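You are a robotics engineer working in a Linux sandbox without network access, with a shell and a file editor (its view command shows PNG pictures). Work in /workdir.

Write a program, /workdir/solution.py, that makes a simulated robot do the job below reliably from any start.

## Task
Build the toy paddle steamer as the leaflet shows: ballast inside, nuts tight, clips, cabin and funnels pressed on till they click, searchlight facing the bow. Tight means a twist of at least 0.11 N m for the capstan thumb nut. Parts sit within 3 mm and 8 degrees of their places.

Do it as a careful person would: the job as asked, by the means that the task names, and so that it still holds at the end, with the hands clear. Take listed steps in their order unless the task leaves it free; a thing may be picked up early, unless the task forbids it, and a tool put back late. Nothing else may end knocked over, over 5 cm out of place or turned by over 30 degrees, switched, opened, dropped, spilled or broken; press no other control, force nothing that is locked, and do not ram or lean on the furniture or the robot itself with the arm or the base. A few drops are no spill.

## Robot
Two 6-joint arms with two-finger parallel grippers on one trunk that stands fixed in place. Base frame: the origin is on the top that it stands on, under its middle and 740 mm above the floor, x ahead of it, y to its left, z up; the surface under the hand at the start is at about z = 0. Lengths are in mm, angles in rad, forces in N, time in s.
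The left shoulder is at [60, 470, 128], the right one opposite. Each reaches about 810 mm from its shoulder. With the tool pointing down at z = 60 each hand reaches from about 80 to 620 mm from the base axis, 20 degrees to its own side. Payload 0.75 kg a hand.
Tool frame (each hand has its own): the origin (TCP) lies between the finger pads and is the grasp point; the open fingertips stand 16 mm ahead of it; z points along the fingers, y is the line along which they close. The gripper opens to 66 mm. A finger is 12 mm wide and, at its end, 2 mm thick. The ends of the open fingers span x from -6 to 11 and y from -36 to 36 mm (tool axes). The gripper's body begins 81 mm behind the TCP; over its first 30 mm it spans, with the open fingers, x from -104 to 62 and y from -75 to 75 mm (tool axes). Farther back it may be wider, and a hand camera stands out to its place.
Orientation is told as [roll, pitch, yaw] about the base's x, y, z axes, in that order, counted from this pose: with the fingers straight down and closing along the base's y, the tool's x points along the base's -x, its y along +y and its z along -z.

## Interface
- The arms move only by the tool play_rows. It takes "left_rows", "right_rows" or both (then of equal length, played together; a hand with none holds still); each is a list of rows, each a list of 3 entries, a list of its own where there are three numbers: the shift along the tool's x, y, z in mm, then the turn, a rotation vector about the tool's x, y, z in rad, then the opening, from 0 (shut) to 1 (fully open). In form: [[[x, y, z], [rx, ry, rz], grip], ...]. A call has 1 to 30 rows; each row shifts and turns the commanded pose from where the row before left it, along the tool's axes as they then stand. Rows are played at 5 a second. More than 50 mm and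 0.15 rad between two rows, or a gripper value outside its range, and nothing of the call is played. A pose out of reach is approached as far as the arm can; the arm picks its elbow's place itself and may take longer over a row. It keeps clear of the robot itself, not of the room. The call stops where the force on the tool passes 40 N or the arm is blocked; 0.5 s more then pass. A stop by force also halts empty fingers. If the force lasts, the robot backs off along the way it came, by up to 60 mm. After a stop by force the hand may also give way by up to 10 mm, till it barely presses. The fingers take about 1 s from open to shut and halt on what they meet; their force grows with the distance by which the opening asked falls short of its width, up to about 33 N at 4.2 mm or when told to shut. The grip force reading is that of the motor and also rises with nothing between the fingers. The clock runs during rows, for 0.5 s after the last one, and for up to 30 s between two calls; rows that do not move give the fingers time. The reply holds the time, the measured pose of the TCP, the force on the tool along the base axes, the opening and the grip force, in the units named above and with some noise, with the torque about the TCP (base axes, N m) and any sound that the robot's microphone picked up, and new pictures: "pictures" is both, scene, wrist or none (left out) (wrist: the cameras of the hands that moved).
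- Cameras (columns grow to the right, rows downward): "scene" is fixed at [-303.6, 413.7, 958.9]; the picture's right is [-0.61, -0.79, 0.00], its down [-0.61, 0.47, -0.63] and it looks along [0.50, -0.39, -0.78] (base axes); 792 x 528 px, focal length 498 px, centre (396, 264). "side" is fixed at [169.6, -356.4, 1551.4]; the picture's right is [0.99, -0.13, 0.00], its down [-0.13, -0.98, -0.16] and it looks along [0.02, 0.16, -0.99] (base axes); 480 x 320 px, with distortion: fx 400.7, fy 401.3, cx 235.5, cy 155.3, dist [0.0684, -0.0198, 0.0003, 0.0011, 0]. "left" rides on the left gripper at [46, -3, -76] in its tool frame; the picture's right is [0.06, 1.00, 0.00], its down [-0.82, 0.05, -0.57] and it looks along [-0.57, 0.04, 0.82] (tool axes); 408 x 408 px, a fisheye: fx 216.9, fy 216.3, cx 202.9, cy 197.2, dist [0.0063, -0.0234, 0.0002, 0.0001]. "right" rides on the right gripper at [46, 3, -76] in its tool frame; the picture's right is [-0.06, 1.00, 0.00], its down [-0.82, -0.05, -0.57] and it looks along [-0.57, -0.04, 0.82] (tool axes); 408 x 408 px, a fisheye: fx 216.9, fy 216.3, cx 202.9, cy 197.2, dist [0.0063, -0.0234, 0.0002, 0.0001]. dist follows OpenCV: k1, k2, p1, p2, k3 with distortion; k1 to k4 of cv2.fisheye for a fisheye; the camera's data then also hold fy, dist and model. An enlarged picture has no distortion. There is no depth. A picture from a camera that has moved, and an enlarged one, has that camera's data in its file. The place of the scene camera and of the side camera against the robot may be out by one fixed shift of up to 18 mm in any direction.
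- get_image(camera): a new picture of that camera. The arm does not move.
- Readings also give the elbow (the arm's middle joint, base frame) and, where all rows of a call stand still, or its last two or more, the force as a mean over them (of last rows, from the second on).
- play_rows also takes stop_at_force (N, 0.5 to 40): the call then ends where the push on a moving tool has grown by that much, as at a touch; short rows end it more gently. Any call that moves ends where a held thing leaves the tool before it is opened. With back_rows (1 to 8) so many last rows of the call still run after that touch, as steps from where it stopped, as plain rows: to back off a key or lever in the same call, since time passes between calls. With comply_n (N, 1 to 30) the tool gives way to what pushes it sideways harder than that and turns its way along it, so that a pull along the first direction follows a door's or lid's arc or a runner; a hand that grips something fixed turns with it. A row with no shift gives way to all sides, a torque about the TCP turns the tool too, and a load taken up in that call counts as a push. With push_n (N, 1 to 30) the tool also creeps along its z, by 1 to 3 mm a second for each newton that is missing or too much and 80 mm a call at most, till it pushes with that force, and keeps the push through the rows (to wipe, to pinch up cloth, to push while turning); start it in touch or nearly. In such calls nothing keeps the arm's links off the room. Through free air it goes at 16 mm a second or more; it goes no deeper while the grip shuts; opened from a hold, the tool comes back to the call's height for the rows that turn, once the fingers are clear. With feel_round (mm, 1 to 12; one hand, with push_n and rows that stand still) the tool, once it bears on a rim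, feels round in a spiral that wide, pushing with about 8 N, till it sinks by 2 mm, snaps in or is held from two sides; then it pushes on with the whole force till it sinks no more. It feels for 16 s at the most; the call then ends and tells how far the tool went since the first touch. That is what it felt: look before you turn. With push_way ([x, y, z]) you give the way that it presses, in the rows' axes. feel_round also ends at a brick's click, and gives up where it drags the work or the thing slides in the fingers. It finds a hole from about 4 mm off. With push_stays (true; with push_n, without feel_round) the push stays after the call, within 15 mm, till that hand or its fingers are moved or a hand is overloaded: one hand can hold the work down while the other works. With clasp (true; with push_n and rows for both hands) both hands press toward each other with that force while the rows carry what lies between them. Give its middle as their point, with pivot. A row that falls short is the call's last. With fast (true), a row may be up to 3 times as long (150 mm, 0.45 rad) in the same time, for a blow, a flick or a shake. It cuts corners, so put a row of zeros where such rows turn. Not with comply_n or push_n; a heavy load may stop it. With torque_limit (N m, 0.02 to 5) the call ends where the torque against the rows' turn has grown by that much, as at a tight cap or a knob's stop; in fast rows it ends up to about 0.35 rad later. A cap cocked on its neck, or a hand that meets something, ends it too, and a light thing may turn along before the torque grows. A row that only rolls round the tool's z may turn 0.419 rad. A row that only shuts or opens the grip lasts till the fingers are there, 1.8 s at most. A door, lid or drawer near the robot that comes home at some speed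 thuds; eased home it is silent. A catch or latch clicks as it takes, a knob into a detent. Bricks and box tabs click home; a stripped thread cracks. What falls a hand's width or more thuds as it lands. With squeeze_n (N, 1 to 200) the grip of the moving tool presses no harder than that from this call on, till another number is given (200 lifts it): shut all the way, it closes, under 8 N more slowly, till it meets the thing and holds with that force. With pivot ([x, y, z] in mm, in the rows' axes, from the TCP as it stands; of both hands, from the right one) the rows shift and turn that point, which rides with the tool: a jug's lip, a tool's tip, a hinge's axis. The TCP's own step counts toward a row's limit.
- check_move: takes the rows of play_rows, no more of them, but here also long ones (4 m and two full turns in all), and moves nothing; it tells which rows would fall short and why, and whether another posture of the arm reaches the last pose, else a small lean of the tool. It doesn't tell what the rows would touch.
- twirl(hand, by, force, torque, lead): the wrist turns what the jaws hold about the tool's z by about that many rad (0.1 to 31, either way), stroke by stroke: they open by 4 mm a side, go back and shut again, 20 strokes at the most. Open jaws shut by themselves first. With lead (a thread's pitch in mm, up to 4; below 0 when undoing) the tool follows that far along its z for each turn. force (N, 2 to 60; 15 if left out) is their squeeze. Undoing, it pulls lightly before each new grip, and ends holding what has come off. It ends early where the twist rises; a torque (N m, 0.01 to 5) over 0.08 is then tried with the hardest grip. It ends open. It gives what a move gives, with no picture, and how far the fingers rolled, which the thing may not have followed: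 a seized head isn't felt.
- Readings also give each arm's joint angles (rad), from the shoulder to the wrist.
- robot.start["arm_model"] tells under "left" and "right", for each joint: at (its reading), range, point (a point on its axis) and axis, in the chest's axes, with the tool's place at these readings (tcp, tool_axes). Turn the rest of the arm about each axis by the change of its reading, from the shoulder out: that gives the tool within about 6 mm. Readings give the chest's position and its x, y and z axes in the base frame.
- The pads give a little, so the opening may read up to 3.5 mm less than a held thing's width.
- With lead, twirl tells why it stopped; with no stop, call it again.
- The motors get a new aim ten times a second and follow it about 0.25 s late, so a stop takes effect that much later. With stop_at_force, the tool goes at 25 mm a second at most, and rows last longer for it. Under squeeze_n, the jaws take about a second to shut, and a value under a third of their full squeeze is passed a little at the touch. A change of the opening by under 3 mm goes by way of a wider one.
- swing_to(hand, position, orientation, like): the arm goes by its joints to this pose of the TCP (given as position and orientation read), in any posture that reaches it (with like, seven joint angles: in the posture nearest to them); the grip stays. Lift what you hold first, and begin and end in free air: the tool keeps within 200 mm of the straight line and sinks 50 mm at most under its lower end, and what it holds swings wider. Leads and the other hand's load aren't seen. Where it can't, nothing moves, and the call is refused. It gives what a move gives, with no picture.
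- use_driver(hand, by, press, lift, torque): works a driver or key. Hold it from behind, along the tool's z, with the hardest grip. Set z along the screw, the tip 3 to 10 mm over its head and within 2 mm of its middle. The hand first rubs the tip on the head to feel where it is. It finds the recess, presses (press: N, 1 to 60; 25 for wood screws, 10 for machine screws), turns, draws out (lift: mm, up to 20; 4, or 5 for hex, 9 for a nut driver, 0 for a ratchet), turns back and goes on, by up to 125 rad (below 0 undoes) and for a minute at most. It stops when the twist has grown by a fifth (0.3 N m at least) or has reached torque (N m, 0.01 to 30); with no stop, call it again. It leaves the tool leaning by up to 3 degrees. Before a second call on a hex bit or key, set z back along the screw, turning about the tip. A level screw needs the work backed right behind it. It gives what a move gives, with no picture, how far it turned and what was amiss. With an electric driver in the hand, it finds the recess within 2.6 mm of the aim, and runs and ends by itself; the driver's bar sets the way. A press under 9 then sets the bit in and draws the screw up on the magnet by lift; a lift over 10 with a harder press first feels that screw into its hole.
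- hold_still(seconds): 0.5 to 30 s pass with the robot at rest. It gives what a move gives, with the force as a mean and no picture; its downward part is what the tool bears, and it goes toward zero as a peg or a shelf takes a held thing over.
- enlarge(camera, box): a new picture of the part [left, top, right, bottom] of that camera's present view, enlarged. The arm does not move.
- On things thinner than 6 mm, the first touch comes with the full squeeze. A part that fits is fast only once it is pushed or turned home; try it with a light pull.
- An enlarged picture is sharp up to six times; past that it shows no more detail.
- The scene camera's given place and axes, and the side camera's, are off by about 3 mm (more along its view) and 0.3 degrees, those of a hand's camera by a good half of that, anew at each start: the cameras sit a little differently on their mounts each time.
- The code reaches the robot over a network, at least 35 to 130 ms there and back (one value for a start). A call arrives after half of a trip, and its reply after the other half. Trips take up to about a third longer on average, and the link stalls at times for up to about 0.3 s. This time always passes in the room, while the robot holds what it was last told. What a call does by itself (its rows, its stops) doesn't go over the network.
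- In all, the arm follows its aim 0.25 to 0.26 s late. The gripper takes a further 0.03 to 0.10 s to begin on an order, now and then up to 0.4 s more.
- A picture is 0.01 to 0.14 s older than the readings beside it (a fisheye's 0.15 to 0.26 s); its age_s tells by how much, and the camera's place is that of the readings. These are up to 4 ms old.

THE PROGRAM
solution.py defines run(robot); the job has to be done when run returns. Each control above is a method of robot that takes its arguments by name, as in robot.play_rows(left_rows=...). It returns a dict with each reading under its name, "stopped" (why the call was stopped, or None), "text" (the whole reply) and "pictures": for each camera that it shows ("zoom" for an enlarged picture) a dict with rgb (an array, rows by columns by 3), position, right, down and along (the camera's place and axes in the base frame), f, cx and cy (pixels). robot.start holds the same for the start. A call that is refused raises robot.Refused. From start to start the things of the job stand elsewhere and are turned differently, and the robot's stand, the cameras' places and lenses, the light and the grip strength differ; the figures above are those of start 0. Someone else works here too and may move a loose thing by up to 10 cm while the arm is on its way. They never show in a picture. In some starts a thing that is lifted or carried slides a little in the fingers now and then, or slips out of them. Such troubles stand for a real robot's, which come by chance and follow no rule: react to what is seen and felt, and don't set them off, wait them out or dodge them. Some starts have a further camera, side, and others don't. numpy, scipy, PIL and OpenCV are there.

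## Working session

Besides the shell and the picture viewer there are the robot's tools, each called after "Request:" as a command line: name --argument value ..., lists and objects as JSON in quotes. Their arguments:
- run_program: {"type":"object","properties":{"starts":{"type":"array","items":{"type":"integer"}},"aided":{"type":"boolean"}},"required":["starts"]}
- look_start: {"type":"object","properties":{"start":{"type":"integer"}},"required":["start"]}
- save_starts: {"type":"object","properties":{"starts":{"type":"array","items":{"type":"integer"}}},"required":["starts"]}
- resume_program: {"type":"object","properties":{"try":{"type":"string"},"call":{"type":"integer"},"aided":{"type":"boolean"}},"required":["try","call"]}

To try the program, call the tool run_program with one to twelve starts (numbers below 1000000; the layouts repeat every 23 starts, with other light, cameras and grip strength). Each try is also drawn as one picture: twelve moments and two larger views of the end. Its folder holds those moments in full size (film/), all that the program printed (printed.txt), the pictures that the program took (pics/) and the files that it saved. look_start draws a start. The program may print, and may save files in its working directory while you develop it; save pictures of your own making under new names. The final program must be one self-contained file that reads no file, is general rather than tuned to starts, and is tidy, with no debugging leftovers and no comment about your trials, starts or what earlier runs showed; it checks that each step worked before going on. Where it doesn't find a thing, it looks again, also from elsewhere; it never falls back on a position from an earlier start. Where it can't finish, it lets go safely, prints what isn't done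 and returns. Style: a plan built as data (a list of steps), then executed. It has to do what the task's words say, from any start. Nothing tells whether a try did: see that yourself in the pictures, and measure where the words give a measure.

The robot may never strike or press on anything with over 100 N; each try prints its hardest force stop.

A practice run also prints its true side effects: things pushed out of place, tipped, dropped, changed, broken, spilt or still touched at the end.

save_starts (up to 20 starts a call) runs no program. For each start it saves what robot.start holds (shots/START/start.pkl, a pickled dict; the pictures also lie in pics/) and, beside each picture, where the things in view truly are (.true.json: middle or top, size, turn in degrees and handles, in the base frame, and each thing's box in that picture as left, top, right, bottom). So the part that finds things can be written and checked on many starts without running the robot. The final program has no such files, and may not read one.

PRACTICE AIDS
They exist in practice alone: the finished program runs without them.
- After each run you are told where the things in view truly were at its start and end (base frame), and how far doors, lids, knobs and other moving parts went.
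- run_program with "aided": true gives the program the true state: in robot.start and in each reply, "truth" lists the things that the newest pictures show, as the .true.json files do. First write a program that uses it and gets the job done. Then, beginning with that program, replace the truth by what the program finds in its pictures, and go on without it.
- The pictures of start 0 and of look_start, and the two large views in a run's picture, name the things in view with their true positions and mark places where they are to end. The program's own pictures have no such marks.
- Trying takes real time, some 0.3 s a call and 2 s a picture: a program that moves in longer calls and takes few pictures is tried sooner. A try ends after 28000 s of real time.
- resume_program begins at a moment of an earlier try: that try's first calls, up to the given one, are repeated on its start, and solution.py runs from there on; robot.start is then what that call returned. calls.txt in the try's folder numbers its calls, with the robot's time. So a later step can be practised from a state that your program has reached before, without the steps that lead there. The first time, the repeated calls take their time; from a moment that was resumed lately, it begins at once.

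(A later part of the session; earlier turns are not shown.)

```bash
cd /workdir; cat src/i_build.py
```

```text
class Builder(Workplace):
    """Takes parts, carries them over and fits them."""

    def __init__(self, robot):
        super().__init__(robot)
        self.fitted = {"hull": self.hull}
        self.worker, self.aimed_at, self.snaps_before, self.unheard = None, None, 0, 0

    def seat_of(self, step):
        return self.fitted[step.on].T @ step.seat

    # -- choosing grips

    @staticmethod
    def pick_rise(name):
        return max(MESHES[name].points[:, 2].max() - KINDS[name].height + 40, 90 if name == "deck" else 55)

    def pairings(self, name, take, give):
        """The cheapest way to combine costs by lean and yaw of taking a part and of giving it: cost, lean, yaw."""
        kind = KINDS[name]
        period = 2 * PI / kind.order if kind.order and name != "crown" else 1e-4
        alike = np.abs(wrap(kind.yaws[:, None] - kind.yaws, period)) < 0.01
        total = take + np.where(alike, give[:, None], np.inf).min(axis=2)
        lean, yaw = np.unravel_index(np.argmin(total), total.shape)
        return total[lean, yaw], LEANS[lean], kind.yaws[yaw]

    def plan(self, step, things):
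        """Which of these parts to take, with which arm and grip, and where to set it down if it has to change hands."""
        bench, name, rise = self.bench, step.name, self.pick_rise(step.name)
        give = {arm: bench.grasp_costs(arm, name, lifted(self.seat_of(step), 2), step.depth + 30, things) for arm in self.arms}
        for costs in give.values():
            if step.finish == "screw":
                costs[1:] = np.inf
            if name == "deck":   # only this way round does the camera see through the bow hole
                costs[:, 0] += 60
                costs += 15 * np.abs(LEANS[:, None])
            if step.on == "mast":   # leaning this way, the held part hides the mast
                costs += 25 * np.maximum(LEANS[:, None], 0)
            if name == "pennant":
                costs[:, 0] += 3
        take = {(thing, arm): bench.grasp_costs(arm, name, thing.T, rise, [thing]) for thing in things for arm in self.arms}
        ways = [(*self.pairings(name, costs, give[arm]), thing, arm, None) for (thing, arm), costs in take.items()]
        best = min(ways, key=lambda way: way[0])
        detour = 8.0 + 6 * (name in ("mast", "funnel", "deck"))
        last = min(self.arms, key=lambda arm: give[arm].min())
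        (thing, first), costs = min(take.items(), key=lambda item: item[1].min())
        if best[0] > costs.min() + give[last].min() + detour:
            for poses in bench.relay_spots(thing, (first, last)):
                for T in poses:
                    there = {arm: bench.grasp_costs(arm, name, T, rise, [thing]) for arm in {first, last}}
                    cost, lean, turn = self.pairings(name, costs, there[first])
                    ways.append((cost + self.pairings(name, there[last], give[last])[0] + detour, lean, turn, thing, first, T))
                best = min(ways, key=lambda way: way[0])
                if best[0] < costs.min() + give[last].min() + detour + 3:
                    break
        cost, lean, yaw, thing, arm, relay = best
        log("plan", name=name, cost=cost, lean=lean / DEG, yaw=yaw / DEG, side=arm.side, at=thing.T[:3, 3], relay=None if relay is None else relay[:3, 3])  # dev
        if cost > 150:
            raise Trouble(f"no grip on the {name} has room")
        return thing, arm, grasp_pose(name, yaw, lean), relay

    def best_seat(self, seat, rise):
        """Of the look-alike poses on a seat, the turn at which the held part is best let down."""
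        turns = variants(self.held.name)
        tools = lifted(seat, 2) @ turns @ inv(self.in_hand)
        costs = self.bench.costs(self.holder, tools, roomy_opening(self.held.name), rise)
        self.aimed_at = tools[np.argmin(costs)]
        if costs.min() > 150:
            raise Trouble(f"the {self.held.name} cannot be brought there as it is held")
        return turns[np.argmin(costs)]

    # -- taking and setting down

    def take(self, step):
        """Pick up a part for this step. Returns where it has to be set down, if it has to."""
        if not self.bench.likeliest(step.name):
            self.find_again(step.name)
        things = self.bench.likeliest(step.name)
        if not things:
            raise Trouble(f"no {step.name} has been found")
        for _ in range(4):
            thing, arm, grasp, relay = self.plan(step, things)
            planned, self.aimed_at, arm.opening = thing.T, thing.T @ grasp, 1.0
            self.travel(arm, arm.chain.solve(lifted(planned @ grasp, self.pick_rise(step.name))))
            self.locate(arm, thing)
            change = gap(planned, thing.T)
            if norm(change[:3]) < 8 and norm(change[3:]) < 5 * DEG:
                break
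            things = [thing]
        arm.opening = roomy_opening(step.name) / FULL_OPENING
        arm.settle(lifted(thing.T @ grasp, self.pick_rise(step.name) - 25), within=2.5, speed=120, tries=2)
        arm.settle(lifted(thing.T @ grasp, 6), within=2.0, speed=80, tries=2)
        close = arm.look(apply(thing.T, thing.mesh.points))
        found = self.refine(close, step.name, thing.T, close.fingers + self.bench.screens([thing]))
        log("close", view=close, name=step.name, T=found.T, score=found.score, moved=gap(thing.T, found.T), tool=arm.tool)  # dev
        if found.score < 0.4:
            arm.rise(self.pick_rise(step.name))
            raise Missing(thing)
        thing.T = found.T
        arm.settle(thing.T @ grasp, within=1.0, tries=5)
        before = arm.tool  # dev
        arm.grip(0)
        in_hand = inv(arm.tool) @ thing.T
        log("grip", name=step.name, width=arm.width, miss=gap(thing.T @ grasp, before), shift=gap(before, arm.tool))  # dev
        if abs(arm.width - KINDS[step.name].width + 1) > 4.5:
            self.let_go(arm, self.pick_rise(step.name))
            raise Missing(thing)
        in_hand[1, 3] -= apply(in_hand, [0, 0, KINDS[step.name].height])[1]
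        self.held, self.holder, self.in_hand = thing, arm, in_hand
        self.bench.things.remove(thing)
        arm.rise(40)
        self.check_hold()
        return relay

    def let_go(self, arm, rise, opening=FULL_OPENING):
        arm.ease()
        arm.grip(opening)
        self.held = self.holder = None
        arm.rise(rise)

    def set_down(self, spot):
        arm, thing = self.holder, self.held
        spot = spot @ self.best_seat(spot, 40)
        self.travel(arm, arm.chain.solve(lifted(spot, 40) @ inv(self.in_hand)))
        self.see_held(arm.look(apply(arm.tool @ self.in_hand, thing.mesh.points)))
        arm.settle(lifted(spot, 7) @ inv(self.in_hand), within=2.0)
        self.check_hold()
        foot = (arm.tool @ self.in_hand)[:3, 3]
        arm.dip(foot, foot[2] - spot[2, 3] + 5)
        log("down", name=thing.name, z=(arm.tool @ self.in_hand)[2, 3] - spot[2, 3])  # dev
        thing.T = levelled(arm.tool @ self.in_hand, spot[2, 3])
        self.bench.things.append(thing)
        self.let_go(arm, self.pick_rise(thing.name), min(roomy_opening(thing.name) + 6, FULL_OPENING))

    def put_aside(self):
        """Set the held part down on the nearest free place."""
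        arm, tools = self.holder, variants(self.held.name) @ inv(self.in_hand)
        self.held.T = arm.tool @ self.in_hand
        spots = [T for poses in self.bench.relay_spots(self.held, [arm]) for T in poses]
        if not spots:
            raise Trouble(f"there is no free place for the {self.held.name}")
        costs = [self.bench.costs(arm, lifted(T, 2) @ tools, roomy_opening(self.held.name), 40).min() for T in spots]
        self.set_down(spots[np.argmin(costs)])

    # -- fitting

    def approach(self, step):
        """Carry the held part over its seat, wherever the boat now stands. Returns its pose where they will meet."""
        arm, rise = self.holder, step.depth + 30
        for _ in range(4):
            seat = self.seat_of(step)
            turn = self.best_seat(seat, rise)
            hidden = step.name == "deck"
            if hidden and not self.peek_at_boat(arm, lifted(seat @ turn, rise) @ inv(self.in_hand)):
                self.find_boat()
            self.travel(arm, arm.chain.solve(lifted(self.seat_of(step) @ turn, rise) @ inv(self.in_hand)))
            if not hidden and not self.see_boat(arm):
                self.find_boat()
            elif norm(gap(seat, self.seat_of(step))[:3]) < 10:
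                return self.seat_of(step) @ turn @ at(z=step.depth), turn
        raise Trouble("the boat cannot be made out from above")

    def hover(self, mouth):
        """Bring the held part 5 mm over the mouth; from higher up in two stages, as the first may overshoot."""
        arm, tool = self.holder, lifted(levelled(mouth), 5) @ inv(self.in_hand)
        if arm.tool[2, 3] > tool[2, 3] + 15:
            arm.line(lifted(tool, 11), speed=60, rest=3)
        arm.settle(tool, within=1.8)
        self.check_hold()

    def see_mouth(self, step, mouth, turn, spread):
        """Measure the held part and the one it goes on in one picture. Returns the better pose where they will meet."""
        arm, mesh = self.holder, self.held.mesh
        view = arm.look(np.r_[apply(arm.tool @ self.in_hand, mesh.points), apply(lifted(mouth, -step.depth), mesh.points)], 8)
        self.see_held(view)
        parents = [self.fitted[step.on]] + [self.fitted.get("deck")] * (step.finish == "screw")
        parents += [thing for thing in self.fitted.values() if thing.name == "clip" and step.name == "deck"]
        back = inv(parents[0].place @ step.seat @ turn @ at(z=step.depth))
        tilt = 2.5 if step.on == "mast" else 0.3
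        fit = Fit([view], [(parent.mesh, back @ parent.place) for parent in parents], mouth, firmness(spread, 0.5, tilt, 0.7),
                  screens=view.fingers + self.held_body() + self.bench.screens(parents), reach=(2.5 * spread, 1.5, 1, 0.6, 0.4))
        log("mouth", view=view, name=parents[0].name, T=fit.T @ back @ parents[0].place, support=fit.support, seen=fit.seen, moved=gap(mouth, fit.T), held=self.held_body()[0][1], hname=self.held.name)  # dev
        return fit.T if fit.support > 0.4 else mouth

    def see_stud(self, mouth):
        """Turn the deck's pose over the hull till its bow hole is over the stud seen through it; None if none shows."""
        arm, belief = self.holder, firmness(2, 0.3, 0.1, 0.1)
        sight = apply(mouth, [BOW_HOLE, 0, 0]) - arm.camera()[:3, 3]
        starts = [at(*xy) for xy in np.r_[[[0, 0]], circle(1, 6), circle(2, 12), circle(3, 18)]]

        def rating(fit):
            return (fit.support - 0.45) * fit.seen ** 0.5

        for x, y in (0, 0), (5, 0), (-5, 0), (0, 5), (0, -5):
            self.hover(at(*sight[:2] * 7 / sight[2]) @ mouth @ at(x, y))
            guess = arm.tool @ self.in_hand @ at(BOW_HOLE)
            view = arm.look(guess[None, :3, 3]).crop(guess[:3, 3], 8)
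            hole = max((Fit([view], alone(ROUND_HOLE), guess @ start, belief, reach=(1, 0.6, 0.3)) for start in starts[:19]), key=rating)
            stud = max((Fit([view], alone(STUD_TIP), levelled(hole.T, mouth[2, 3]) @ start, belief, screens=[(PEEPHOLE, hole.T)],
                            reach=(0.8, 0.5, 0.3)) for start in starts), key=rating)
            along, across, _ = apply(inv(mouth @ at(BOW_HOLE)), (guess + stud.T - hole.T)[:3, 3])
            log("stud", view=view, name="deck", T=hole.T @ at(-BOW_HOLE), hole=hole.support, off=gap(guess, hole.T)[:2] @ mouth[:2, :2], rating=rating(stud), moved=[along, across])  # dev
            if hole.support < 0.7:
                return mouth
            if rating(stud) > 2.8:
                return mouth @ at(CLIP_LINE + along, 0, 0, across / (BOW_HOLE - CLIP_LINE)) @ at(-CLIP_LINE)
        return None

    def line_up(self, step, x, y):
        """Bring the held part just over its seat, so far off. Returns where they meet and the look-alike turn chosen."""
        arm = self.holder
        for _ in range(3):
            mouth, turn = self.approach(step)
            self.hover(self.see_mouth(step, mouth, turn, 1.5))
            mouth = levelled(self.see_mouth(step, mouth, turn, 0.8))
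            if step.name != "deck":
                self.trim(at(*levelled(arm.tool @ pose(axes=DOWNWARD))[:2, :2] @ [x, y]) @ mouth)
                return mouth, turn
            mouth = self.see_stud(mouth)
            if mouth is not None:
                self.hover(mouth)
                self.trim(mouth @ at(BOW_HOLE + y, 0, 0, x / 85) @ at(-BOW_HOLE))
                return mouth, turn
            self.find_boat()
        raise Trouble("the stud does not show through the deck's hole")

    def trim(self, mouth):
        """Correct the wrist until the part, let down by the shoulder, would meet the mouth squarely."""
        arm = self.holder
        arm.relax()
        for _ in range(10):
            part = arm.tool @ self.in_hand
            miss = gap(part, mouth)
            miss[:3] += arm.way_down(part[:3, 3])[0] * miss[2]
            if max(norm(miss[:2]), abs(miss[5]) * self.held.mesh.radius) < 0.4 + 0.04 * _:
                break
            arm.nudge(part[:3, 3], 0.6 * miss[[0, 1, 5]])
        log("trim", tries=_, miss=miss * [1, 1, 1, 57.3, 57.3, 57.3], above=part[2, 3] - mouth[2, 3])  # dev

    def sunk(self, mouth):
        """How far the held part has gone in; the deck, at the higher of its holes."""
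        self.check_hold()
        points = [[BOW_HOLE, 0, 0], [-107, 0, 0]] if self.held.name == "deck" else [[0, 0, 0]]
        return mouth[2, 3] - apply(self.holder.tool @ self.in_hand, points)[:, 2].max()

    def clicked(self):
        return self.robot.snaps > self.snaps_before

    def enter(self, step, mouth):
        """Start the held part on its peg or in its hole. Returns whether it went in."""
        arm, bite, hover = self.holder, np.clip(step.depth - 1, 7, 10), max(-self.sunk(mouth), 0)
        point, play = mouth[:3, 3], min(2.5 / self.held.mesh.radius, 0.15)
        pivot = apply(mouth, [BOW_HOLE * (step.name == "deck"), 0, 0])
        for action in (lambda: arm.dip(point + hover * UP, hover + bite, hover + 2), lambda: arm.wiggle(pivot, play),
                       lambda: arm.press(point, 2.0) or arm.wiggle(pivot, play)):
            action()
            if step.name == "deck":
                self.see_held(arm.look())
            miss = gap(mouth, arm.tool @ self.in_hand)  # dev
            log("dip", name=step.name, miss=np.r_[miss[:3] @ levelled(arm.tool @ pose(axes=DOWNWARD))[:3, :3], miss[3:] / DEG], view=arm.look(apply(mouth, self.held.mesh.points), 10))  # dev
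            if self.sunk(mouth) > min(step.depth / 2, 4) or self.clicked() or step.name == "ballast":
                return True
        return False

    def push_home(self, step, mouth):
        """Bring the started part down to its seat. Returns whether it got there."""
        arm, left = self.holder, step.depth - self.sunk(mouth)
        if left < 3 and step.finish == "lay":
            return True
        if left > 4 and step.finish != "screw" and not self.clicked():
            arm.line(pose((arm.tool @ self.in_hand)[:3, 3] - left * UP, mouth[:3, :3]) @ inv(self.in_hand), speed=40, free=False)
        for newtons in (8, 12) if step.finish == "click" else (2, 4):
            point = apply(arm.tool @ self.in_hand, [0, 0, KINDS[step.name].height])
            arm.press(point, 3 if self.clicked() else newtons)
            left = step.depth - self.sunk(mouth)
            log("press", newtons=newtons, left=left, force=arm.force, heard="snap" * self.clicked())  # dev
            if left < -5 and not self.clicked():
                return False
            if self.clicked() or step.finish == "screw" or (step.finish == "lay" and left < 3):
                return True
            arm.wiggle(point, min(1.0 / self.held.mesh.radius, 0.08))
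        return self.clicked() or self.sunk(mouth) > min(step.depth / 2, step.depth - 3)

    def fit(self, step):
        """Fit the held part, trying round about if it lands on a rim, and let go of it."""
        arm, thing = self.holder, self.held
        self.snaps_before = self.robot.snaps if step.finish == "click" else np.inf
        for x, y in SEARCH:
            mouth, turn = self.line_up(step, x, y)
            if self.enter(step, mouth) and self.push_home(step, mouth):
                break
            arm.ease()
            arm.rise(self.sunk(mouth) + 20)
        else:
            raise Trouble(f"the {step.name} does not go on")
        place = self.fitted[step.on].place @ step.seat
        thing.place = nearest_variant(step.name, place @ turn, place)
        thing.T = self.hull.T @ thing.place
        self.bench.things.append(thing)
        self.fitted[step.label], self.worker = thing, arm
        if step.finish == "screw":
            self.held = self.holder = None
        else:
            self.let_go(arm, self.pick_rise(step.name) - 15, roomy_opening(step.name))

    # -- pressing home again

    def sprung(self):
        """How many of the parts that have clicked have been heard to come loose again."""
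        due = sum(step.finish == "click" and step.label in self.fitted for step in PLAN)
        return due - self.robot.snaps + self.robot.pops - self.unheard

    def press_again(self, thing, newtons):
        """Press on a fitted part with the fingertips; on the cabin, by its roof once that is on."""
        spot, opening = at(z=thing.mesh.points[:, 2].max()), 0
        if thing.name == "cabin":
            spot, opening = (at(-28, 0, 67), 32) if "roof" in self.fitted else (at(-28, 0, 42), 0)
        under = [other for other in self.fitted.values() if norm(other.T[:2, 3] - (thing.T @ spot)[:2, 3]) < 5] + [thing]
        tools = np.array([spot @ at(yaw=yaw * DEG) @ pose(axes=rot([0, lean, 0]) @ DOWNWARD) @ at(-4, 0, -FINGER_LENGTH)
                          for lean in LEANS[:5] for yaw in SQUARELY])
        costs = np.array([self.bench.costs(arm, thing.T @ tools, opening, 40, under) + np.arange(20) // 4 for arm in self.arms])
        if costs.min() > 150:
            return
        side, best = np.unravel_index(np.argmin(costs), costs.shape)
        arm = self.arms[side]
        for _ in range(2):
            self.travel(arm, arm.chain.solve(lifted(thing.T @ tools[best], 45)))
            arm.grip(FULL_OPENING)
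            if self.see_boat(arm):
                break
            self.find_boat()
        arm.grip(opening)
        arm.settle(lifted(thing.T @ tools[best], 4), within=1.0)
        point = (thing.T @ spot)[:3, 3]
        arm.dip(point, 6)
        for share in (0.6, 1.0):
            if self.sprung() > 0:
                arm.press(point, share * newtons)
        log("again", name=thing.name, newtons=newtons, cost=costs.min(), miss=gap(thing.T @ tools[best], arm.tool)[:3], force=arm.force, sprung=self.sprung(), view=arm.look(point[None], 30))  # dev
        arm.ease()
        arm.rise(45)
        arm.grip(FULL_OPENING)

    def make_fast(self):
        """Press the snap fits home in turn, the cabin first, until as many have clicked as have come loose."""
        snapped = [self.fitted[step.label] for step in PLAN[::-1] if step.finish == "click" and step.label in self.fitted]
        cabin = [thing for thing in snapped if thing.name == "cabin"]
        for newtons, thing in itertools.product((9, 14, 20), cabin + [other for other in snapped if other not in cabin] + cabin):
            if self.sprung() > 0:
                self.press_again(thing, newtons)
        self.unheard += self.sprung()

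    # -- screwing

    def see_nut(self, arm, nut, height):
        """Where the foot of a started nut is, so high above its seat; None if it does not show there."""
        guess = lifted(nut.T, height)
        view = arm.look(apply(guess, nut.mesh.points), 10)
        fit = max((Fit([view], alone(nut.mesh), guess @ at(x, y), firmness(3, 0.4, 0.3, 10), screens=view.fingers, reach=(2, 1.2, 0.8, 0.5))
                   for x, y in np.r_[[[0, 0]], circle(2, 6)]), key=lambda fit: fit.support)
        log("nut", view=view, name="nut", T=fit.T, support=fit.support, moved=gap(guess, fit.T)[:3], tool=arm.tool)  # dev
        return fit.T[:3, 3] if fit.support > 0.6 else None

    def regrip(self, arm, nut, height, squeeze):
        """Open, turn the wrist back, and grip the nut squarely where it now stands, so high above its seat."""
        arm.ease()
        arm.grip(roomy_opening("nut"))
        self.move_boat(pose(np.r_[arm.tool[:2, 3] - nut.T[:2, 3], 0]) @ self.hull.T)
        arm.roll(-STROKE - arm.aim[5])
        grasp = at(yaw=yaw_of(arm.tool @ pose(axes=DOWNWARD))) @ grasp_pose("nut", 0, 0)
        for _ in range(3):
            self.see_boat(arm)
            foot = self.see_nut(arm, nut, height)
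            arm.settle(pose(nut.T[:3, 3] + height * UP if foot is None else foot) @ grasp, within=1.0)
            arm.grip(0, squeeze_n=squeeze)
            if abs(arm.width - KINDS["nut"].width + 1) < 4.5:
                return
            self.let_go(arm, 40, roomy_opening("nut"))
            self.find_boat()
            self.travel(arm, arm.chain.solve(pose(nut.T[:3, 3] + 30 * UP) @ grasp))
        raise Missing(nut)

    def screw_down(self, arm, nut):
        """Run a nut most of the way down in light strokes; then feel for its seat and tighten it, pressing the boat down."""
        idle, twists, squeeze = [], [], SQUEEZE
        for stroke in range(LIGHT_STROKES + 7):
            height = max(THREAD_LENGTH - stroke * STROKE / PI * PITCH, 0.3)
            self.regrip(arm, nut, height, 6 if stroke < LIGHT_STROKES else squeeze)
            if stroke < LIGHT_STROKES:
                arm.dip(arm.tool[:3, 3], 1.0, rest=1)
                arm.roll(STROKE - arm.aim[5])
                idle.append(arm.twist)
                log("stroke", twist=arm.twist, z=arm.tool[2, 3], width=arm.width)  # dev
                continue
            arm.press(arm.tool[:3, 3], 10)
            while arm.aim[5] < STROKE:
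                arm.roll(0.1 if twists and twists[-1] > 0.07 else 0.2, rest=1)
                twists.append(arm.twist - np.median(idle))
                if sum(twist > TIGHT for twist in twists[-5:]) >= 3:
                    nut.tight = True
                    log("tight", friction=np.median(idle), stroke=stroke, twists=twists[-12:], z=arm.tool[2, 3])  # dev
                    return
                if len(twists) > 8 and np.median(twists[-8:]) > 0.08:
                    twists, squeeze = [], squeeze + 5
                    break
            log("loose", friction=np.median(idle), twists=twists[-27:], z=arm.tool[2, 3])  # dev
        raise Trouble("the nut does not get tight")

    def tighten(self, arm, nut):
        try:
            self.screw_down(arm, nut)
        finally:
            arm.ease()
            arm.grip(roomy_opening("nut"), squeeze_n=200)
            arm.rise(self.pick_rise("nut") - 15)

    # -- checking and carrying on

    def sight_seat(self, arm, thing):
        """Whether a fitted part shows at its place, and the thing that the picture shows there."""
        if not self.see_boat(arm):
            q = arm.q
            self.find_boat()
            self.travel(arm, arm.chain.solve(lifted(arm.chain.forward(q), 20), q))
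            self.see_boat(arm)
        view = arm.look(apply(thing.T, thing.mesh.points), 12)
        screens = view.fingers + self.bench.screens([thing])
        fit = Fit([view], alone(thing.mesh), thing.T, firmness(2, 3, 3, 5), screens=screens, reach=(4, 2.5, 1.5, 1, 0.6))
        shift, turn = apply(fit.T, thing.mesh.middle) - thing.middle, gap(thing.T, fit.T)[3:]
        sight = unit(thing.middle - view.T[:3, 3])
        paint, _ = paint_match(view, thing.mesh, fit.T, screens)
        log("seat", view=view, name=thing.name, T=fit.T, support=fit.support, paint=paint, across=norm(np.cross(shift, sight)), along=shift @ sight, turn=turn / DEG)  # dev
        shown = fit.support > 0.55 and paint > 0.3
        square = thing.name == "nut" or norm(turn) < 8 * DEG
        return (shown and square and norm(np.cross(shift, sight)) < 2.5 and abs(shift @ sight) < 8), fit.T

    def check_seat(self, arm, step):
        """See that the part sits, from a second side too if in doubt. If it does not, it counts as loose again."""
        thing = self.fitted[step.label]
        arm.grip(FULL_OPENING)
        seated, T = self.sight_seat(arm, thing)
        for _ in range(2):
            options, leans = self.bench.viewpoints(arm, thing.middle, 170, (0, 20, -20))
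            if not seated and len(options):
                self.travel(arm, options[np.argmin(np.abs(np.abs(options[:, 5] - arm.q[5]) - 2) - leans)])
                seated, T = self.sight_seat(arm, thing)
        if not seated and step.finish != "screw" and not self.clicked():
            del self.fitted[step.label]
            thing.T, thing.place = T, None
            raise Trouble(f"the {step.label} does not sit")

    def recover(self, step, trouble):
        """After a mishap, get back to empty hands and a known place of the part."""
        log("trouble", what=repr(trouble))  # dev
        self.bench.shunned += [] if self.aimed_at is None else [self.aimed_at]
        if isinstance(trouble, Missing):
            self.bench.things.remove(trouble.thing)
            self.fitted.pop(step.label, None)
            self.find_again(step.name, trouble.thing.middle)
        elif self.held:
            arm = self.holder
            arm.ease()
            where = apply(arm.tool @ self.in_hand, self.held.mesh.middle)
            arm.rise(30)
            try:
                self.check_hold()
                self.put_aside()
            except Lost:
                self.let_go(arm, 20)
                self.find_again(step.name, where)
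        else:
            self.draw_back()

    def draw_back(self):
        for arm in self.arms:
            if arm.tool[2, 3] < 200:
                arm.ease()
                arm.rise(30)

    def attempt(self, step):
        """Carry a step on from where it stands. Returns whether it is done, rather than the part passed on."""
        if step.label not in self.fitted:
            relay = self.take(step)
            if relay is not None:
                self.set_down(relay)
                return False
            self.fit(step)
        thing = self.fitted[step.label]
        if step.finish == "screw" and not thing.tight:
            self.tighten(self.worker, thing)
        self.check_seat(self.worker, step)
        self.make_fast()
        return True

    def do(self, step):
        """Carry out a step of the plan, going on anew after a mishap."""
        trouble, self.bench.shunned, self.aimed_at = None, [], None
        for _ in range(10):
            try:
                if trouble:
                    self.recover(step, trouble)
                trouble = None
                if self.attempt(step):
                    return
            except Trouble as mishap:
                trouble = mishap
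        raise Trouble(f"the {step.label} cannot be brought to its place ({trouble})")

    def stand_clear(self):
        """Put down whatever is still held, and take the hands away."""
        for action in [self.draw_back] + [self.put_aside] * bool(self.held) + [lambda arm=arm: self.park(arm) for arm in self.arms]:
            try:
                action()
            except Trouble as trouble:
                print(f"While standing clear: {trouble}.")
```

```bash
cd /workdir; cat src/h_job.py src/j_plan.py
```

```text
# ---------------------------------------------------------------- the job

class Missing(Trouble):
    """A thing is not where it was last seen."""

    def __init__(self, thing):
        super().__init__(f"the {thing.name} is not where it was")
        self.thing = thing


def levelled(T, z=None):
    return at(T[0, 3], T[1, 3], T[2, 3] if z is None else z, yaw_of(T))


def nearest_variant(name, T, like):
    """Pose T, turned to the one of its look-alike yaws that is nearest to another pose's."""
    order, turn = KINDS[name].order, yaw_of(inv(T) @ like)
    return T @ at(yaw=turn - wrap(turn, 2 * PI / order) if order else turn)


class Workplace:
    """The robot at its bench: moves the arms about and keeps track of the things."""

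    def __init__(self, robot):
        self.robot, self.bench = Listening(robot), Bench()
        self.arms = [Arm(self.robot, side) for side in ("left", "right")]
        self.scene_shift, self.hull = np.zeros(3), Thing("hull", at())
        self.hull.place = at()
        self.held, self.holder, self.in_hand = None, None, None

    # -- moving

    def parking(self, arm):
        return arm.chain.solve(pose(arm.chain.shoulder * [1, 1, 0] + [240, -10 * np.sign(arm.chain.shoulder[1]), 280], DOWNWARD))

    def park(self, arm):
        if np.abs(arm.q - self.parking(arm)).max() > 0.15:
            self.drive(arm, self.parking(arm))

    def load(self):
        """Balls in the tool's frame that cover the held part."""
        return np.c_[apply(self.in_hand, self.held.mesh.spots[:80]), np.full(80, 2.0)]

    def drive(self, arm, q):
        if arm.chain.room(q) < -0.05:
            raise Trouble("a pose is out of reach")
        stopped = arm.follow(self.bench.route(arm, q, self.load() if self.holder is arm else None), rest=2)
        self.check_hold()
        if stopped:
            raise Trouble(f"the {arm.side} arm was stopped: {stopped}")

    def travel(self, arm, q):
        for other in self.arms:
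            if other is not arm:
                self.park(other)
        self.drive(arm, q)

    def check_hold(self):
        if self.held and self.holder.width < KINDS[self.held.name].width - 6.5:
            raise Lost(f"the {self.held.name} slipped out of the fingers")

    # -- seeing

    def scene_view(self):
        """The table as the fixed camera sees it, pieced together from enlargements."""
        for arm in self.arms:
            self.park(arm)
        whole = View(self.robot.picture("scene"))
        pixels = whole.project(TABLE[4:-12:4, 8:-8:4].reshape(-1, 3) + 20 * UP)
        rgb, (width, height) = cv2.resize(whole.rgb, None, fx=4, fy=4, interpolation=cv2.INTER_CUBIC), whole.size
        for i, j in np.unique(pixels[whole.shows(pixels)] // (whole.size // 4), axis=0).astype(int):
            box = np.array([i, j, i + 1, j + 1]) * np.tile(whole.size // 4, 2)
            zoom = self.robot.picture("scene", box.tolist())
            rgb[j * height:(j + 1) * height, i * width:(i + 1) * width] = zoom["rgb"]
        view = View({**zoom, "rgb": rgb, "cx": zoom["cx"] + i * width, "cy": zoom["cy"] + j * height})
        view.T[:3, 3] += self.scene_shift
        view.fingers = [(POLE, at())] + [link for arm in self.arms for link in arm.links()]
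        view.balance()
        return view

    def spot_hull(self, scene):
        """The bare hull's pose as the fixed camera sees it."""
        for hull in hunt(scene, "hull", [], scene.fingers, (np.array([300, 0]), 260)):
            return Fit([scene.crop(hull.middle, 210).shrunk(1.5)], alone(hull.mesh), hull.T, firmness(20, 12, 0.3, 3),
                       screens=scene.fingers, reach=(8, 5, 3, 2, 1.5)).T
        raise Trouble("the hull is not in sight")

    def survey(self):
        """Find the hull and calibrate the arms on it, anew if it was moved meanwhile; then find the parts."""
        scene = self.scene_view()
        seen = self.spot_hull(scene)
        self.bench.things = [self.hull] + hunt(scene, "leaflet", [], scene.fingers, (np.array([600, 0]), 220))[:1]
        for _ in range(3):
            self.hull.T, before = levelled(seen, 0), seen
            calibrated = self.calibrate()
            scene = self.scene_view()
            seen = self.spot_hull(scene)
            log("hull", moved=gap(before, seen), calibrated=calibrated)  # dev
            if calibrated and norm(gap(before, seen)[:2]) < 4 and abs(gap(before, seen)[5]) < DEG:
                break
        else:
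            raise Trouble("the hands' cameras do not make out the hull")
        self.scene_shift = self.hull.T[:3, 3] - seen[:3, 3]
        scene.T[:3, 3] += self.scene_shift
        self.bench.things = [self.hull]
        for name, middle in (("leaflet", (600, 0)), ("hull tray", (330, 330)), ("fittings tray", (330, -370))):
            self.bench.things += hunt(scene, name, self.bench.things, scene.fingers, region=(np.array(middle), 200))[:1]
        for thing in self.bench.things:
            thing.T, thing.score = levelled(thing.T, 0), 1.0
        for tray in self.bench.named("fittings tray"):
            self.bench.walls = tray.T[:2, 3] + ALCOVE
        self.bench.search(scene, scene.fingers)
        self.bench.mark_bare(scene, scene.fingers)
        log("scene", view=scene.shrunk(2), things=self.bench.things)  # dev
        self.sweep(self.bench.unexplained(12, 4))
        self.bench.mark_clutter()

    def calibrate(self):
        """Look at the hull from varied postures of each arm. Returns whether enough of the pictures were of use."""
        calibration = Calibration(self.arms, self.hull)
        for arm in self.arms:
            arm.offsets = np.zeros(6)
        for arm in self.arms:
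            towards = unit((arm.chain.shoulder - self.hull.T[:3, 3]) * [1, 1, 0])
            options, leans = (np.concatenate(v) for v in zip(*[
                self.bench.viewpoints(arm, self.hull.T[:3, 3] + 40 * UP + shift * towards, 230) for shift in (10, 60)]))
            chosen = [options[np.argmin(norm(options - arm.q) + 5 * leans)]]
            while len(chosen) < 8:
                apart = norm((options[:, None] - np.array(chosen)) * [1, 1, 1, 1, 1, 0.45]).min(axis=1)
                chosen.append(options[np.argmax(apart)])
            woods = []
            for q in chosen[:1] + sorted(chosen[1:5], key=lambda q: q[5]) + chosen[5:]:
                self.travel(arm, q)
                view = arm.look()
                if calibration.add(arm, view):
                    woods.append(view.balance())
                log("calibrate", view=view, side=arm.side, T=self.hull.T, offsets=arm.offsets / DEG, good=len(woods))  # dev
                if len(woods) == 5:
                    break
            if len(woods) < 3:
                return False
            arm.wood = np.median(woods, axis=0)
        return True

    def inspect(self, point, radius=115, names=None):
        """Look down on a place with a hand's camera and search it for parts."""
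        options = []
        for arm in self.arms:
            for distance in (290, 240):
                for q, lean in zip(*self.bench.viewpoints(arm, point, distance)):
                    options.append((3 * lean + 0.15 * norm(q - arm.q) + (distance < 290) + 0.001 * norm(point - arm.chain.shoulder),
                                    arm.side, tuple(q), arm))
        for *_, q, arm in sorted(options)[:12:3]:
            try:
                self.travel(arm, np.array(q))
            except NoWay:
                continue
            view = arm.look(point[None], radius)
            self.bench.search(view, view.fingers, (point, 1.4 * radius), names)
            self.bench.mark_bare(view, view.fingers)
            log("inspect", view=view, side=arm.side, point=point, things=self.bench.things)  # dev
            return

    def sweep(self, cells, until_found=None):
        """Inspect those of these cells that were not seen bare and the parts in doubt, or all until a part is found."""
        reach = np.min([norm(TABLE[..., :2] - arm.chain.shoulder[:2]) for arm in self.arms], axis=0)
        cells = cells & (reach < 700) & (self.bench.to_walls(TABLE) > 40) & (self.bench.to_posts(TABLE) > 10)
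        for leaflet in self.bench.named("leaflet"):
            local = apply(inv(leaflet.T), TABLE)
            cells &= (local[..., 0] < -5) | (np.abs(local[..., 1]) > 220)
        done = np.zeros_like(cells)
        for _ in range(40):
            todo = cells if until_found else cells & ~self.bench.bare
            todo = cv2.morphologyEx(todo.astype(np.uint8), cv2.MORPH_OPEN, np.ones((4, 4))) > 0
            for thing in self.bench.loose():
                todo |= (norm(TABLE[..., :2] - thing.middle[:2]) < 40) & (thing.score < SURE) & (thing.name in self.bench.wanted())
            todo = (todo & ~done).astype(np.float32)
            if not todo.any() or (until_found and until_found not in self.bench.wanted()):
                break
            worth = cv2.GaussianBlur(todo, (0, 0), 12) ** 0.3 - np.min(
                [norm(TABLE - arm.tool[:3, 3]) + 400 * (np.abs(arm.q - self.parking(arm)).max() < 0.15) for arm in self.arms], axis=0) / 2000
            point = TABLE.reshape(-1, 3)[np.argmax(np.where(cv2.GaussianBlur(todo, (0, 0), 8) > 0.002, worth, -9))]
            point = TABLE[(todo > 0) & (norm(TABLE - point) < max(110, norm(TABLE[todo > 0] - point).min() + 20))].mean(axis=0)
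            self.inspect(point)
            done |= norm(TABLE - point) < 112

    def refine(self, view, name, T, screens):
        """A loose part's pose from a close picture: it stands level on its floor unless the picture shows otherwise."""
        mesh, reach = MESHES[name], (4, 2.5, 1.5, 0.8, 0.5)
        floor = floor_level(T[:3, 3], self.bench.things)
        perched = KINDS[name].perch and T[2, 3] > floor + KINDS[name].perch / 2
        fit = Fit([view], alone(mesh), T, firmness(10, 0.8, 0.4, 10), levelled(T, floor + perched * KINDS[name].perch), screens, reach)
        if fit.support < 0.9:
            free = Fit([view], alone(mesh), T, firmness(10, 3, 8, 10), screens=screens, reach=reach)
            if free.support > fit.support + 0.08 and -4 < apply(free.T, mesh.points)[:, 2].min() - floor < 10:
                fit = free
        paint, _ = paint_match(view, mesh, fit.T, screens)
        return Thing(name, fit.T, min(fit.support, fit.all_round, 1.0) * (0.4 + 0.6 * paint))

    def locate(self, arm, thing, margin=25):
        """Measure a loose part's pose with a hand's camera."""
        view = arm.look(apply(thing.T, thing.mesh.points), margin)
        others = [other for other in self.bench.things if other is not thing and other.score >= SURE]
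        screens = view.fingers + self.bench.screens([thing])
        guesses = [thing] + hunt(view, thing.name, others, view.fingers, (thing.middle, margin + 10))[:2]
        best = max((self.refine(view, thing.name, guess.T, screens) for guess in guesses), key=lambda found: found.score)
        log("locate", view=view, name=thing.name, T=best.T, score=best.score, moved=gap(thing.T, nearest_variant(thing.name, best.T, thing.T)))  # dev
        if best.score < 0.5:
            raise Missing(thing)
        thing.T, thing.score = nearest_variant(thing.name, best.T, thing.T), max(best.score, thing.score, SURE)

    def find_again(self, name, near=None):
        """Search for a kind of part: near a point, then with the fixed camera, then all over the table."""
        if near is not None:
            self.inspect(near * [1, 1, 0], 135, [name])
        if name in self.bench.wanted():
            scene = self.scene_view()
            self.bench.search(scene, scene.fingers, names=[name])
        if name in self.bench.wanted() and not self.bench.likeliest(name):
            self.sweep(np.ones_like(self.bench.bare), name)

    def held_body(self):
        return [(self.held.mesh, self.holder.tool @ self.in_hand)] if self.held else []

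    def see_held(self, view):
        """Measure how the part sits in the fingers; it may have slid or tipped between the pads."""
        arm, mesh = self.holder, self.held.mesh
        T = arm.tool @ self.in_hand
        pads = arm.tool @ at(3, 0, FINGER_LENGTH - KINDS[self.held.name].deep)

        def fitted(start, spreads, reach=(1.5, 1, 0.6, 0.4)):
            return Fit([view], alone(mesh), start, firmness_in(pads, start[:3, 3], spreads), screens=view.fingers, reach=reach)

        def rating(fit):
            slid = inv(pads) @ fit.T @ inv(T) @ pads
            paint, _ = paint_match(view, mesh, fit.T, view.fingers)
            return (fit.support * min(fit.seen / max(still.seen, 1), 1) * (1 + paint) / 2
                    - 0.008 * norm(slid[:3, 3]) - 0.003 * norm(rotvec(slid)) / DEG)

        firmly = 0.7, 0.4, 0.5, 0.7, 1.0, 1.5
        fit = still = fitted(T, firmly)
        if still.support < 0.95 and self.held.name in ("pennant", "searchlight"):   # these may also turn between the pads
            starts = [pose(y * pads[:3, 1]) @ T @ at(yaw=yaw * DEG) for y in (-1.3, 0, 1.3) for yaw in (-5, 0, 5)]
            fit = still = max((fitted(start, firmly) for start in starts), key=rating)
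        if still.support < 0.93:
            starts = [pads @ pose((x, 0, z), rot([0, pitch * DEG, 0])) @ inv(pads) @ T
                      for x in (-4, 0, 4) for z in (-5, 0, 5) for pitch in (-9, 0, 9)]
            rough = max((fitted(start, (3, 0.5, 3, 1.5, 6, 3), (3, 2, 1, 0.6)) for start in starts), key=rating)
            slid = fitted(rough.T, (1.5, 0.4, 1.5, 1, 3, 1.5))
            fit = slid if rating(slid) > rating(still) + 0.03 else still
        log("held", view=view, name=self.held.name, T=fit.T, support=[still.support, fit.support], seen=fit.seen, tool=arm.tool, moved=gap(self.in_hand, inv(arm.tool) @ fit.T))  # dev
        if fit.support > 0.4:
            self.in_hand = inv(arm.tool) @ fit.T

    def move_boat(self, T):
        for thing in self.bench.things:
            if thing.place is not None:
                thing.T = T @ thing.place

    def match_boat(self, view, T, reach=(5, 3, 2, 1.2, 0.8)):
        """Fit the boat, as far as it is built, to a picture: how well it is borne out, and its pose."""
        aboard = [thing for thing in self.bench.things if thing.place is not None]
        base = [(thing.mesh, thing.place) for thing in aboard if thing.name in ("hull", "deck", "cabin")]
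        screens = [(thing.mesh, T @ thing.place) for thing in aboard if thing.name not in ("hull", "deck", "cabin")]
        screens += view.fingers + self.held_body() + self.bench.screens(aboard)
        fit = Fit([view], base, T, firmness(8, 2, 0.35, 2), levelled(T, 0), screens, reach, 600)
        return fit.support * min(fit.seen / 60, 1.0), fit.T

    def see_boat(self, arm, strays=((6, 3 * DEG), (14, 7 * DEG))):
        """Follow the boat, which slides easily, with a hand's camera. Returns whether it was made out."""
        view = arm.look()
        best, T = self.match_boat(view, self.hull.T)
        for shift, turn in strays:
            if best < 0.7:
                tried = [self.match_boat(view, self.hull.T @ at(x, y, 0, yaw)) for x, y in circle(shift, 6) for yaw in (-turn, 0, turn)]
                best, T = max([(best, T)] + [(support - 0.08, T) for support, T in tried], key=lambda item: item[0])
        log("boat", view=view, T=T, support=best, moved=gap(self.hull.T, T), things=[t for t in self.bench.things if t.place is not None])  # dev
        if best > 0.5:
            self.move_boat(T)
        return best > 0.5

    def boat_in(self, scene):
        """How well the fixed camera's picture bears out the boat near where it was, and its pose."""
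        boat = joined([(thing.mesh, thing.place) for thing in self.bench.things if thing.place is not None])
        bare = ~boat.hides(apply(inv(self.hull.T), scene.T[:3, 3]), boat.spots)
        boat.spots, boat.spot_normals, boat.spot_paint = boat.spots[bare], boat.spot_normals[bare], boat.spot_paint[bare]
        guesses = [T for rank in slide(scene, boat, [self.hull.T @ at(yaw=yaw * DEG) for yaw in range(-90, 91, 4)], 150, 3, 3)
                   for _, T in rank]
        return max((self.match_boat(scene.crop(apply(T, boat.middle), 210).shrunk(1.5), T, (8, 5, 3, 2, 1.5))
                    for T in [self.hull.T] + guesses), key=lambda item: item[0])

    def find_boat(self):
        """Search for the boat with the fixed camera."""
        scene = self.scene_view()
        best, T = self.boat_in(scene)
        log("findboat", view=scene.crop(self.hull.middle, 300), support=best, moved=gap(self.hull.T, T), things=[Thing(t.name, T @ t.place) for t in self.bench.things if t.place is not None])  # dev
        if best < 0.45:
            raise Trouble("the boat is not in sight")
        self.move_boat(levelled(T, 0))

    def peek_at_boat(self, arm, over):
        """Measure the boat's pose from both sides of a tool pose from which the held part hides it."""
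        sightings = []
        for side in (1, -1):
            for aside, rise in ((100, 5), (100, 30), (80, 45)):
                T = lifted(over, rise) @ at(y=side * aside)
                q = arm.chain.solve(T)
                if arm.chain.room(q) > 0.05 and self.bench.margins(T, np.r_[hand_balls(FULL_OPENING), self.load()]).min() > 15:
                    self.travel(arm, q)
                    if self.see_boat(arm, strays=()):
                        sightings.append(self.hull.T)
                    break
        if sightings:
            self.move_boat(nudged(sightings[0], gap(sightings[0], sightings[-1]) / 2))
        return bool(sightings)


# ---------------------------------------------------------------- the leaflet

SEARCH = [(0, 0), (0.9, 0), (-0.9, 0), (0, 0.8), (0, -0.8), (1.7, 0), (-1.7, 0)]   # mm along the tool's x and y
PITCH, THREAD_LENGTH = 1.0, 6.7   # mm that a nut sinks in a turn, and in all
STROKE, LIGHT_STROKES = 2.7, 6    # the wrist turns a nut from minus to plus this many rad, so many times
SQUEEZE, TIGHT = 22, 0.16         # N on a nut, and the twist to be felt in N m, well over the 0.11 asked for

# Each part goes on an earlier one: its seat in that one's frame, how deep they engage, and how it is made fast.
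Step = collections.namedtuple("Step", "label name on seat depth finish")
PLAN = [
    Step("paddle wheel", "paddle wheel", "hull", at(-135.5, 0, 7), 11, "lay"),
    Step("ballast", "ballast", "hull", at(15, 0, 8), 4, "lay"),
    Step("port clip", "clip", "hull", at(-135.5, 47, 31.3), 11.3, "click"),
    Step("starboard clip", "clip", "hull", at(-135.5, -47, 31.3), 11.3, "click"),
    Step("deck", "deck", "hull", at(39, 0, 40), 17.4, "lay"),
    Step("port life ring", "life ring", "deck", at(-109, 35, 4), 11.8, "lay"),
    Step("starboard life ring", "life ring", "deck", at(-109, -35, 4), 11.8, "lay"),
    Step("stern nut", "nut", "hull", at(-68.2, 0, 44), 13.6, "screw"),
    Step("bow nut", "nut", "hull", at(98.3, 0, 44), 13.6, "screw"),
    Step("cabin", "cabin", "deck", at(-28.8, 0, 4), 11, "click"),
    Step("port funnel", "funnel", "cabin", at(36, 17, 34), 12, "click"),
    Step("starboard funnel", "funnel", "cabin", at(36, -17, 34), 12, "click"),
    Step("wheelhouse", "wheelhouse", "cabin", at(-28, 0, 34), 8, "lay"),
    Step("port crown", "crown", "port funnel", at(z=66), 9, "lay"),
    Step("starboard crown", "crown", "starboard funnel", at(z=66), 9, "lay"),
    Step("roof", "roof", "wheelhouse", at(z=22), 6, "lay"),
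    Step("mast", "mast", "deck", at(107, 0, 4), 17, "lay"),
    Step("searchlight", "searchlight", "roof", at(z=11), 10, "lay"),
    Step("basket", "basket", "mast", at(z=50), 54, "lay"),
    Step("pennant", "pennant", "mast", at(z=82), 22, "lay"),
]


def run(robot):
    job, undone = Builder(robot), list(PLAN)
    try:
        job.survey()
        while undone:
            job.do(undone[0])
            undone.pop(0)
    except Trouble as trouble:
        print(f"Stopped: {trouble}. Not done: {', '.join(step.label for step in undone)}.")
    job.stand_clear()
    if job.unheard > 0:
        print("A part that came loose has not been heard to click home again.")
```

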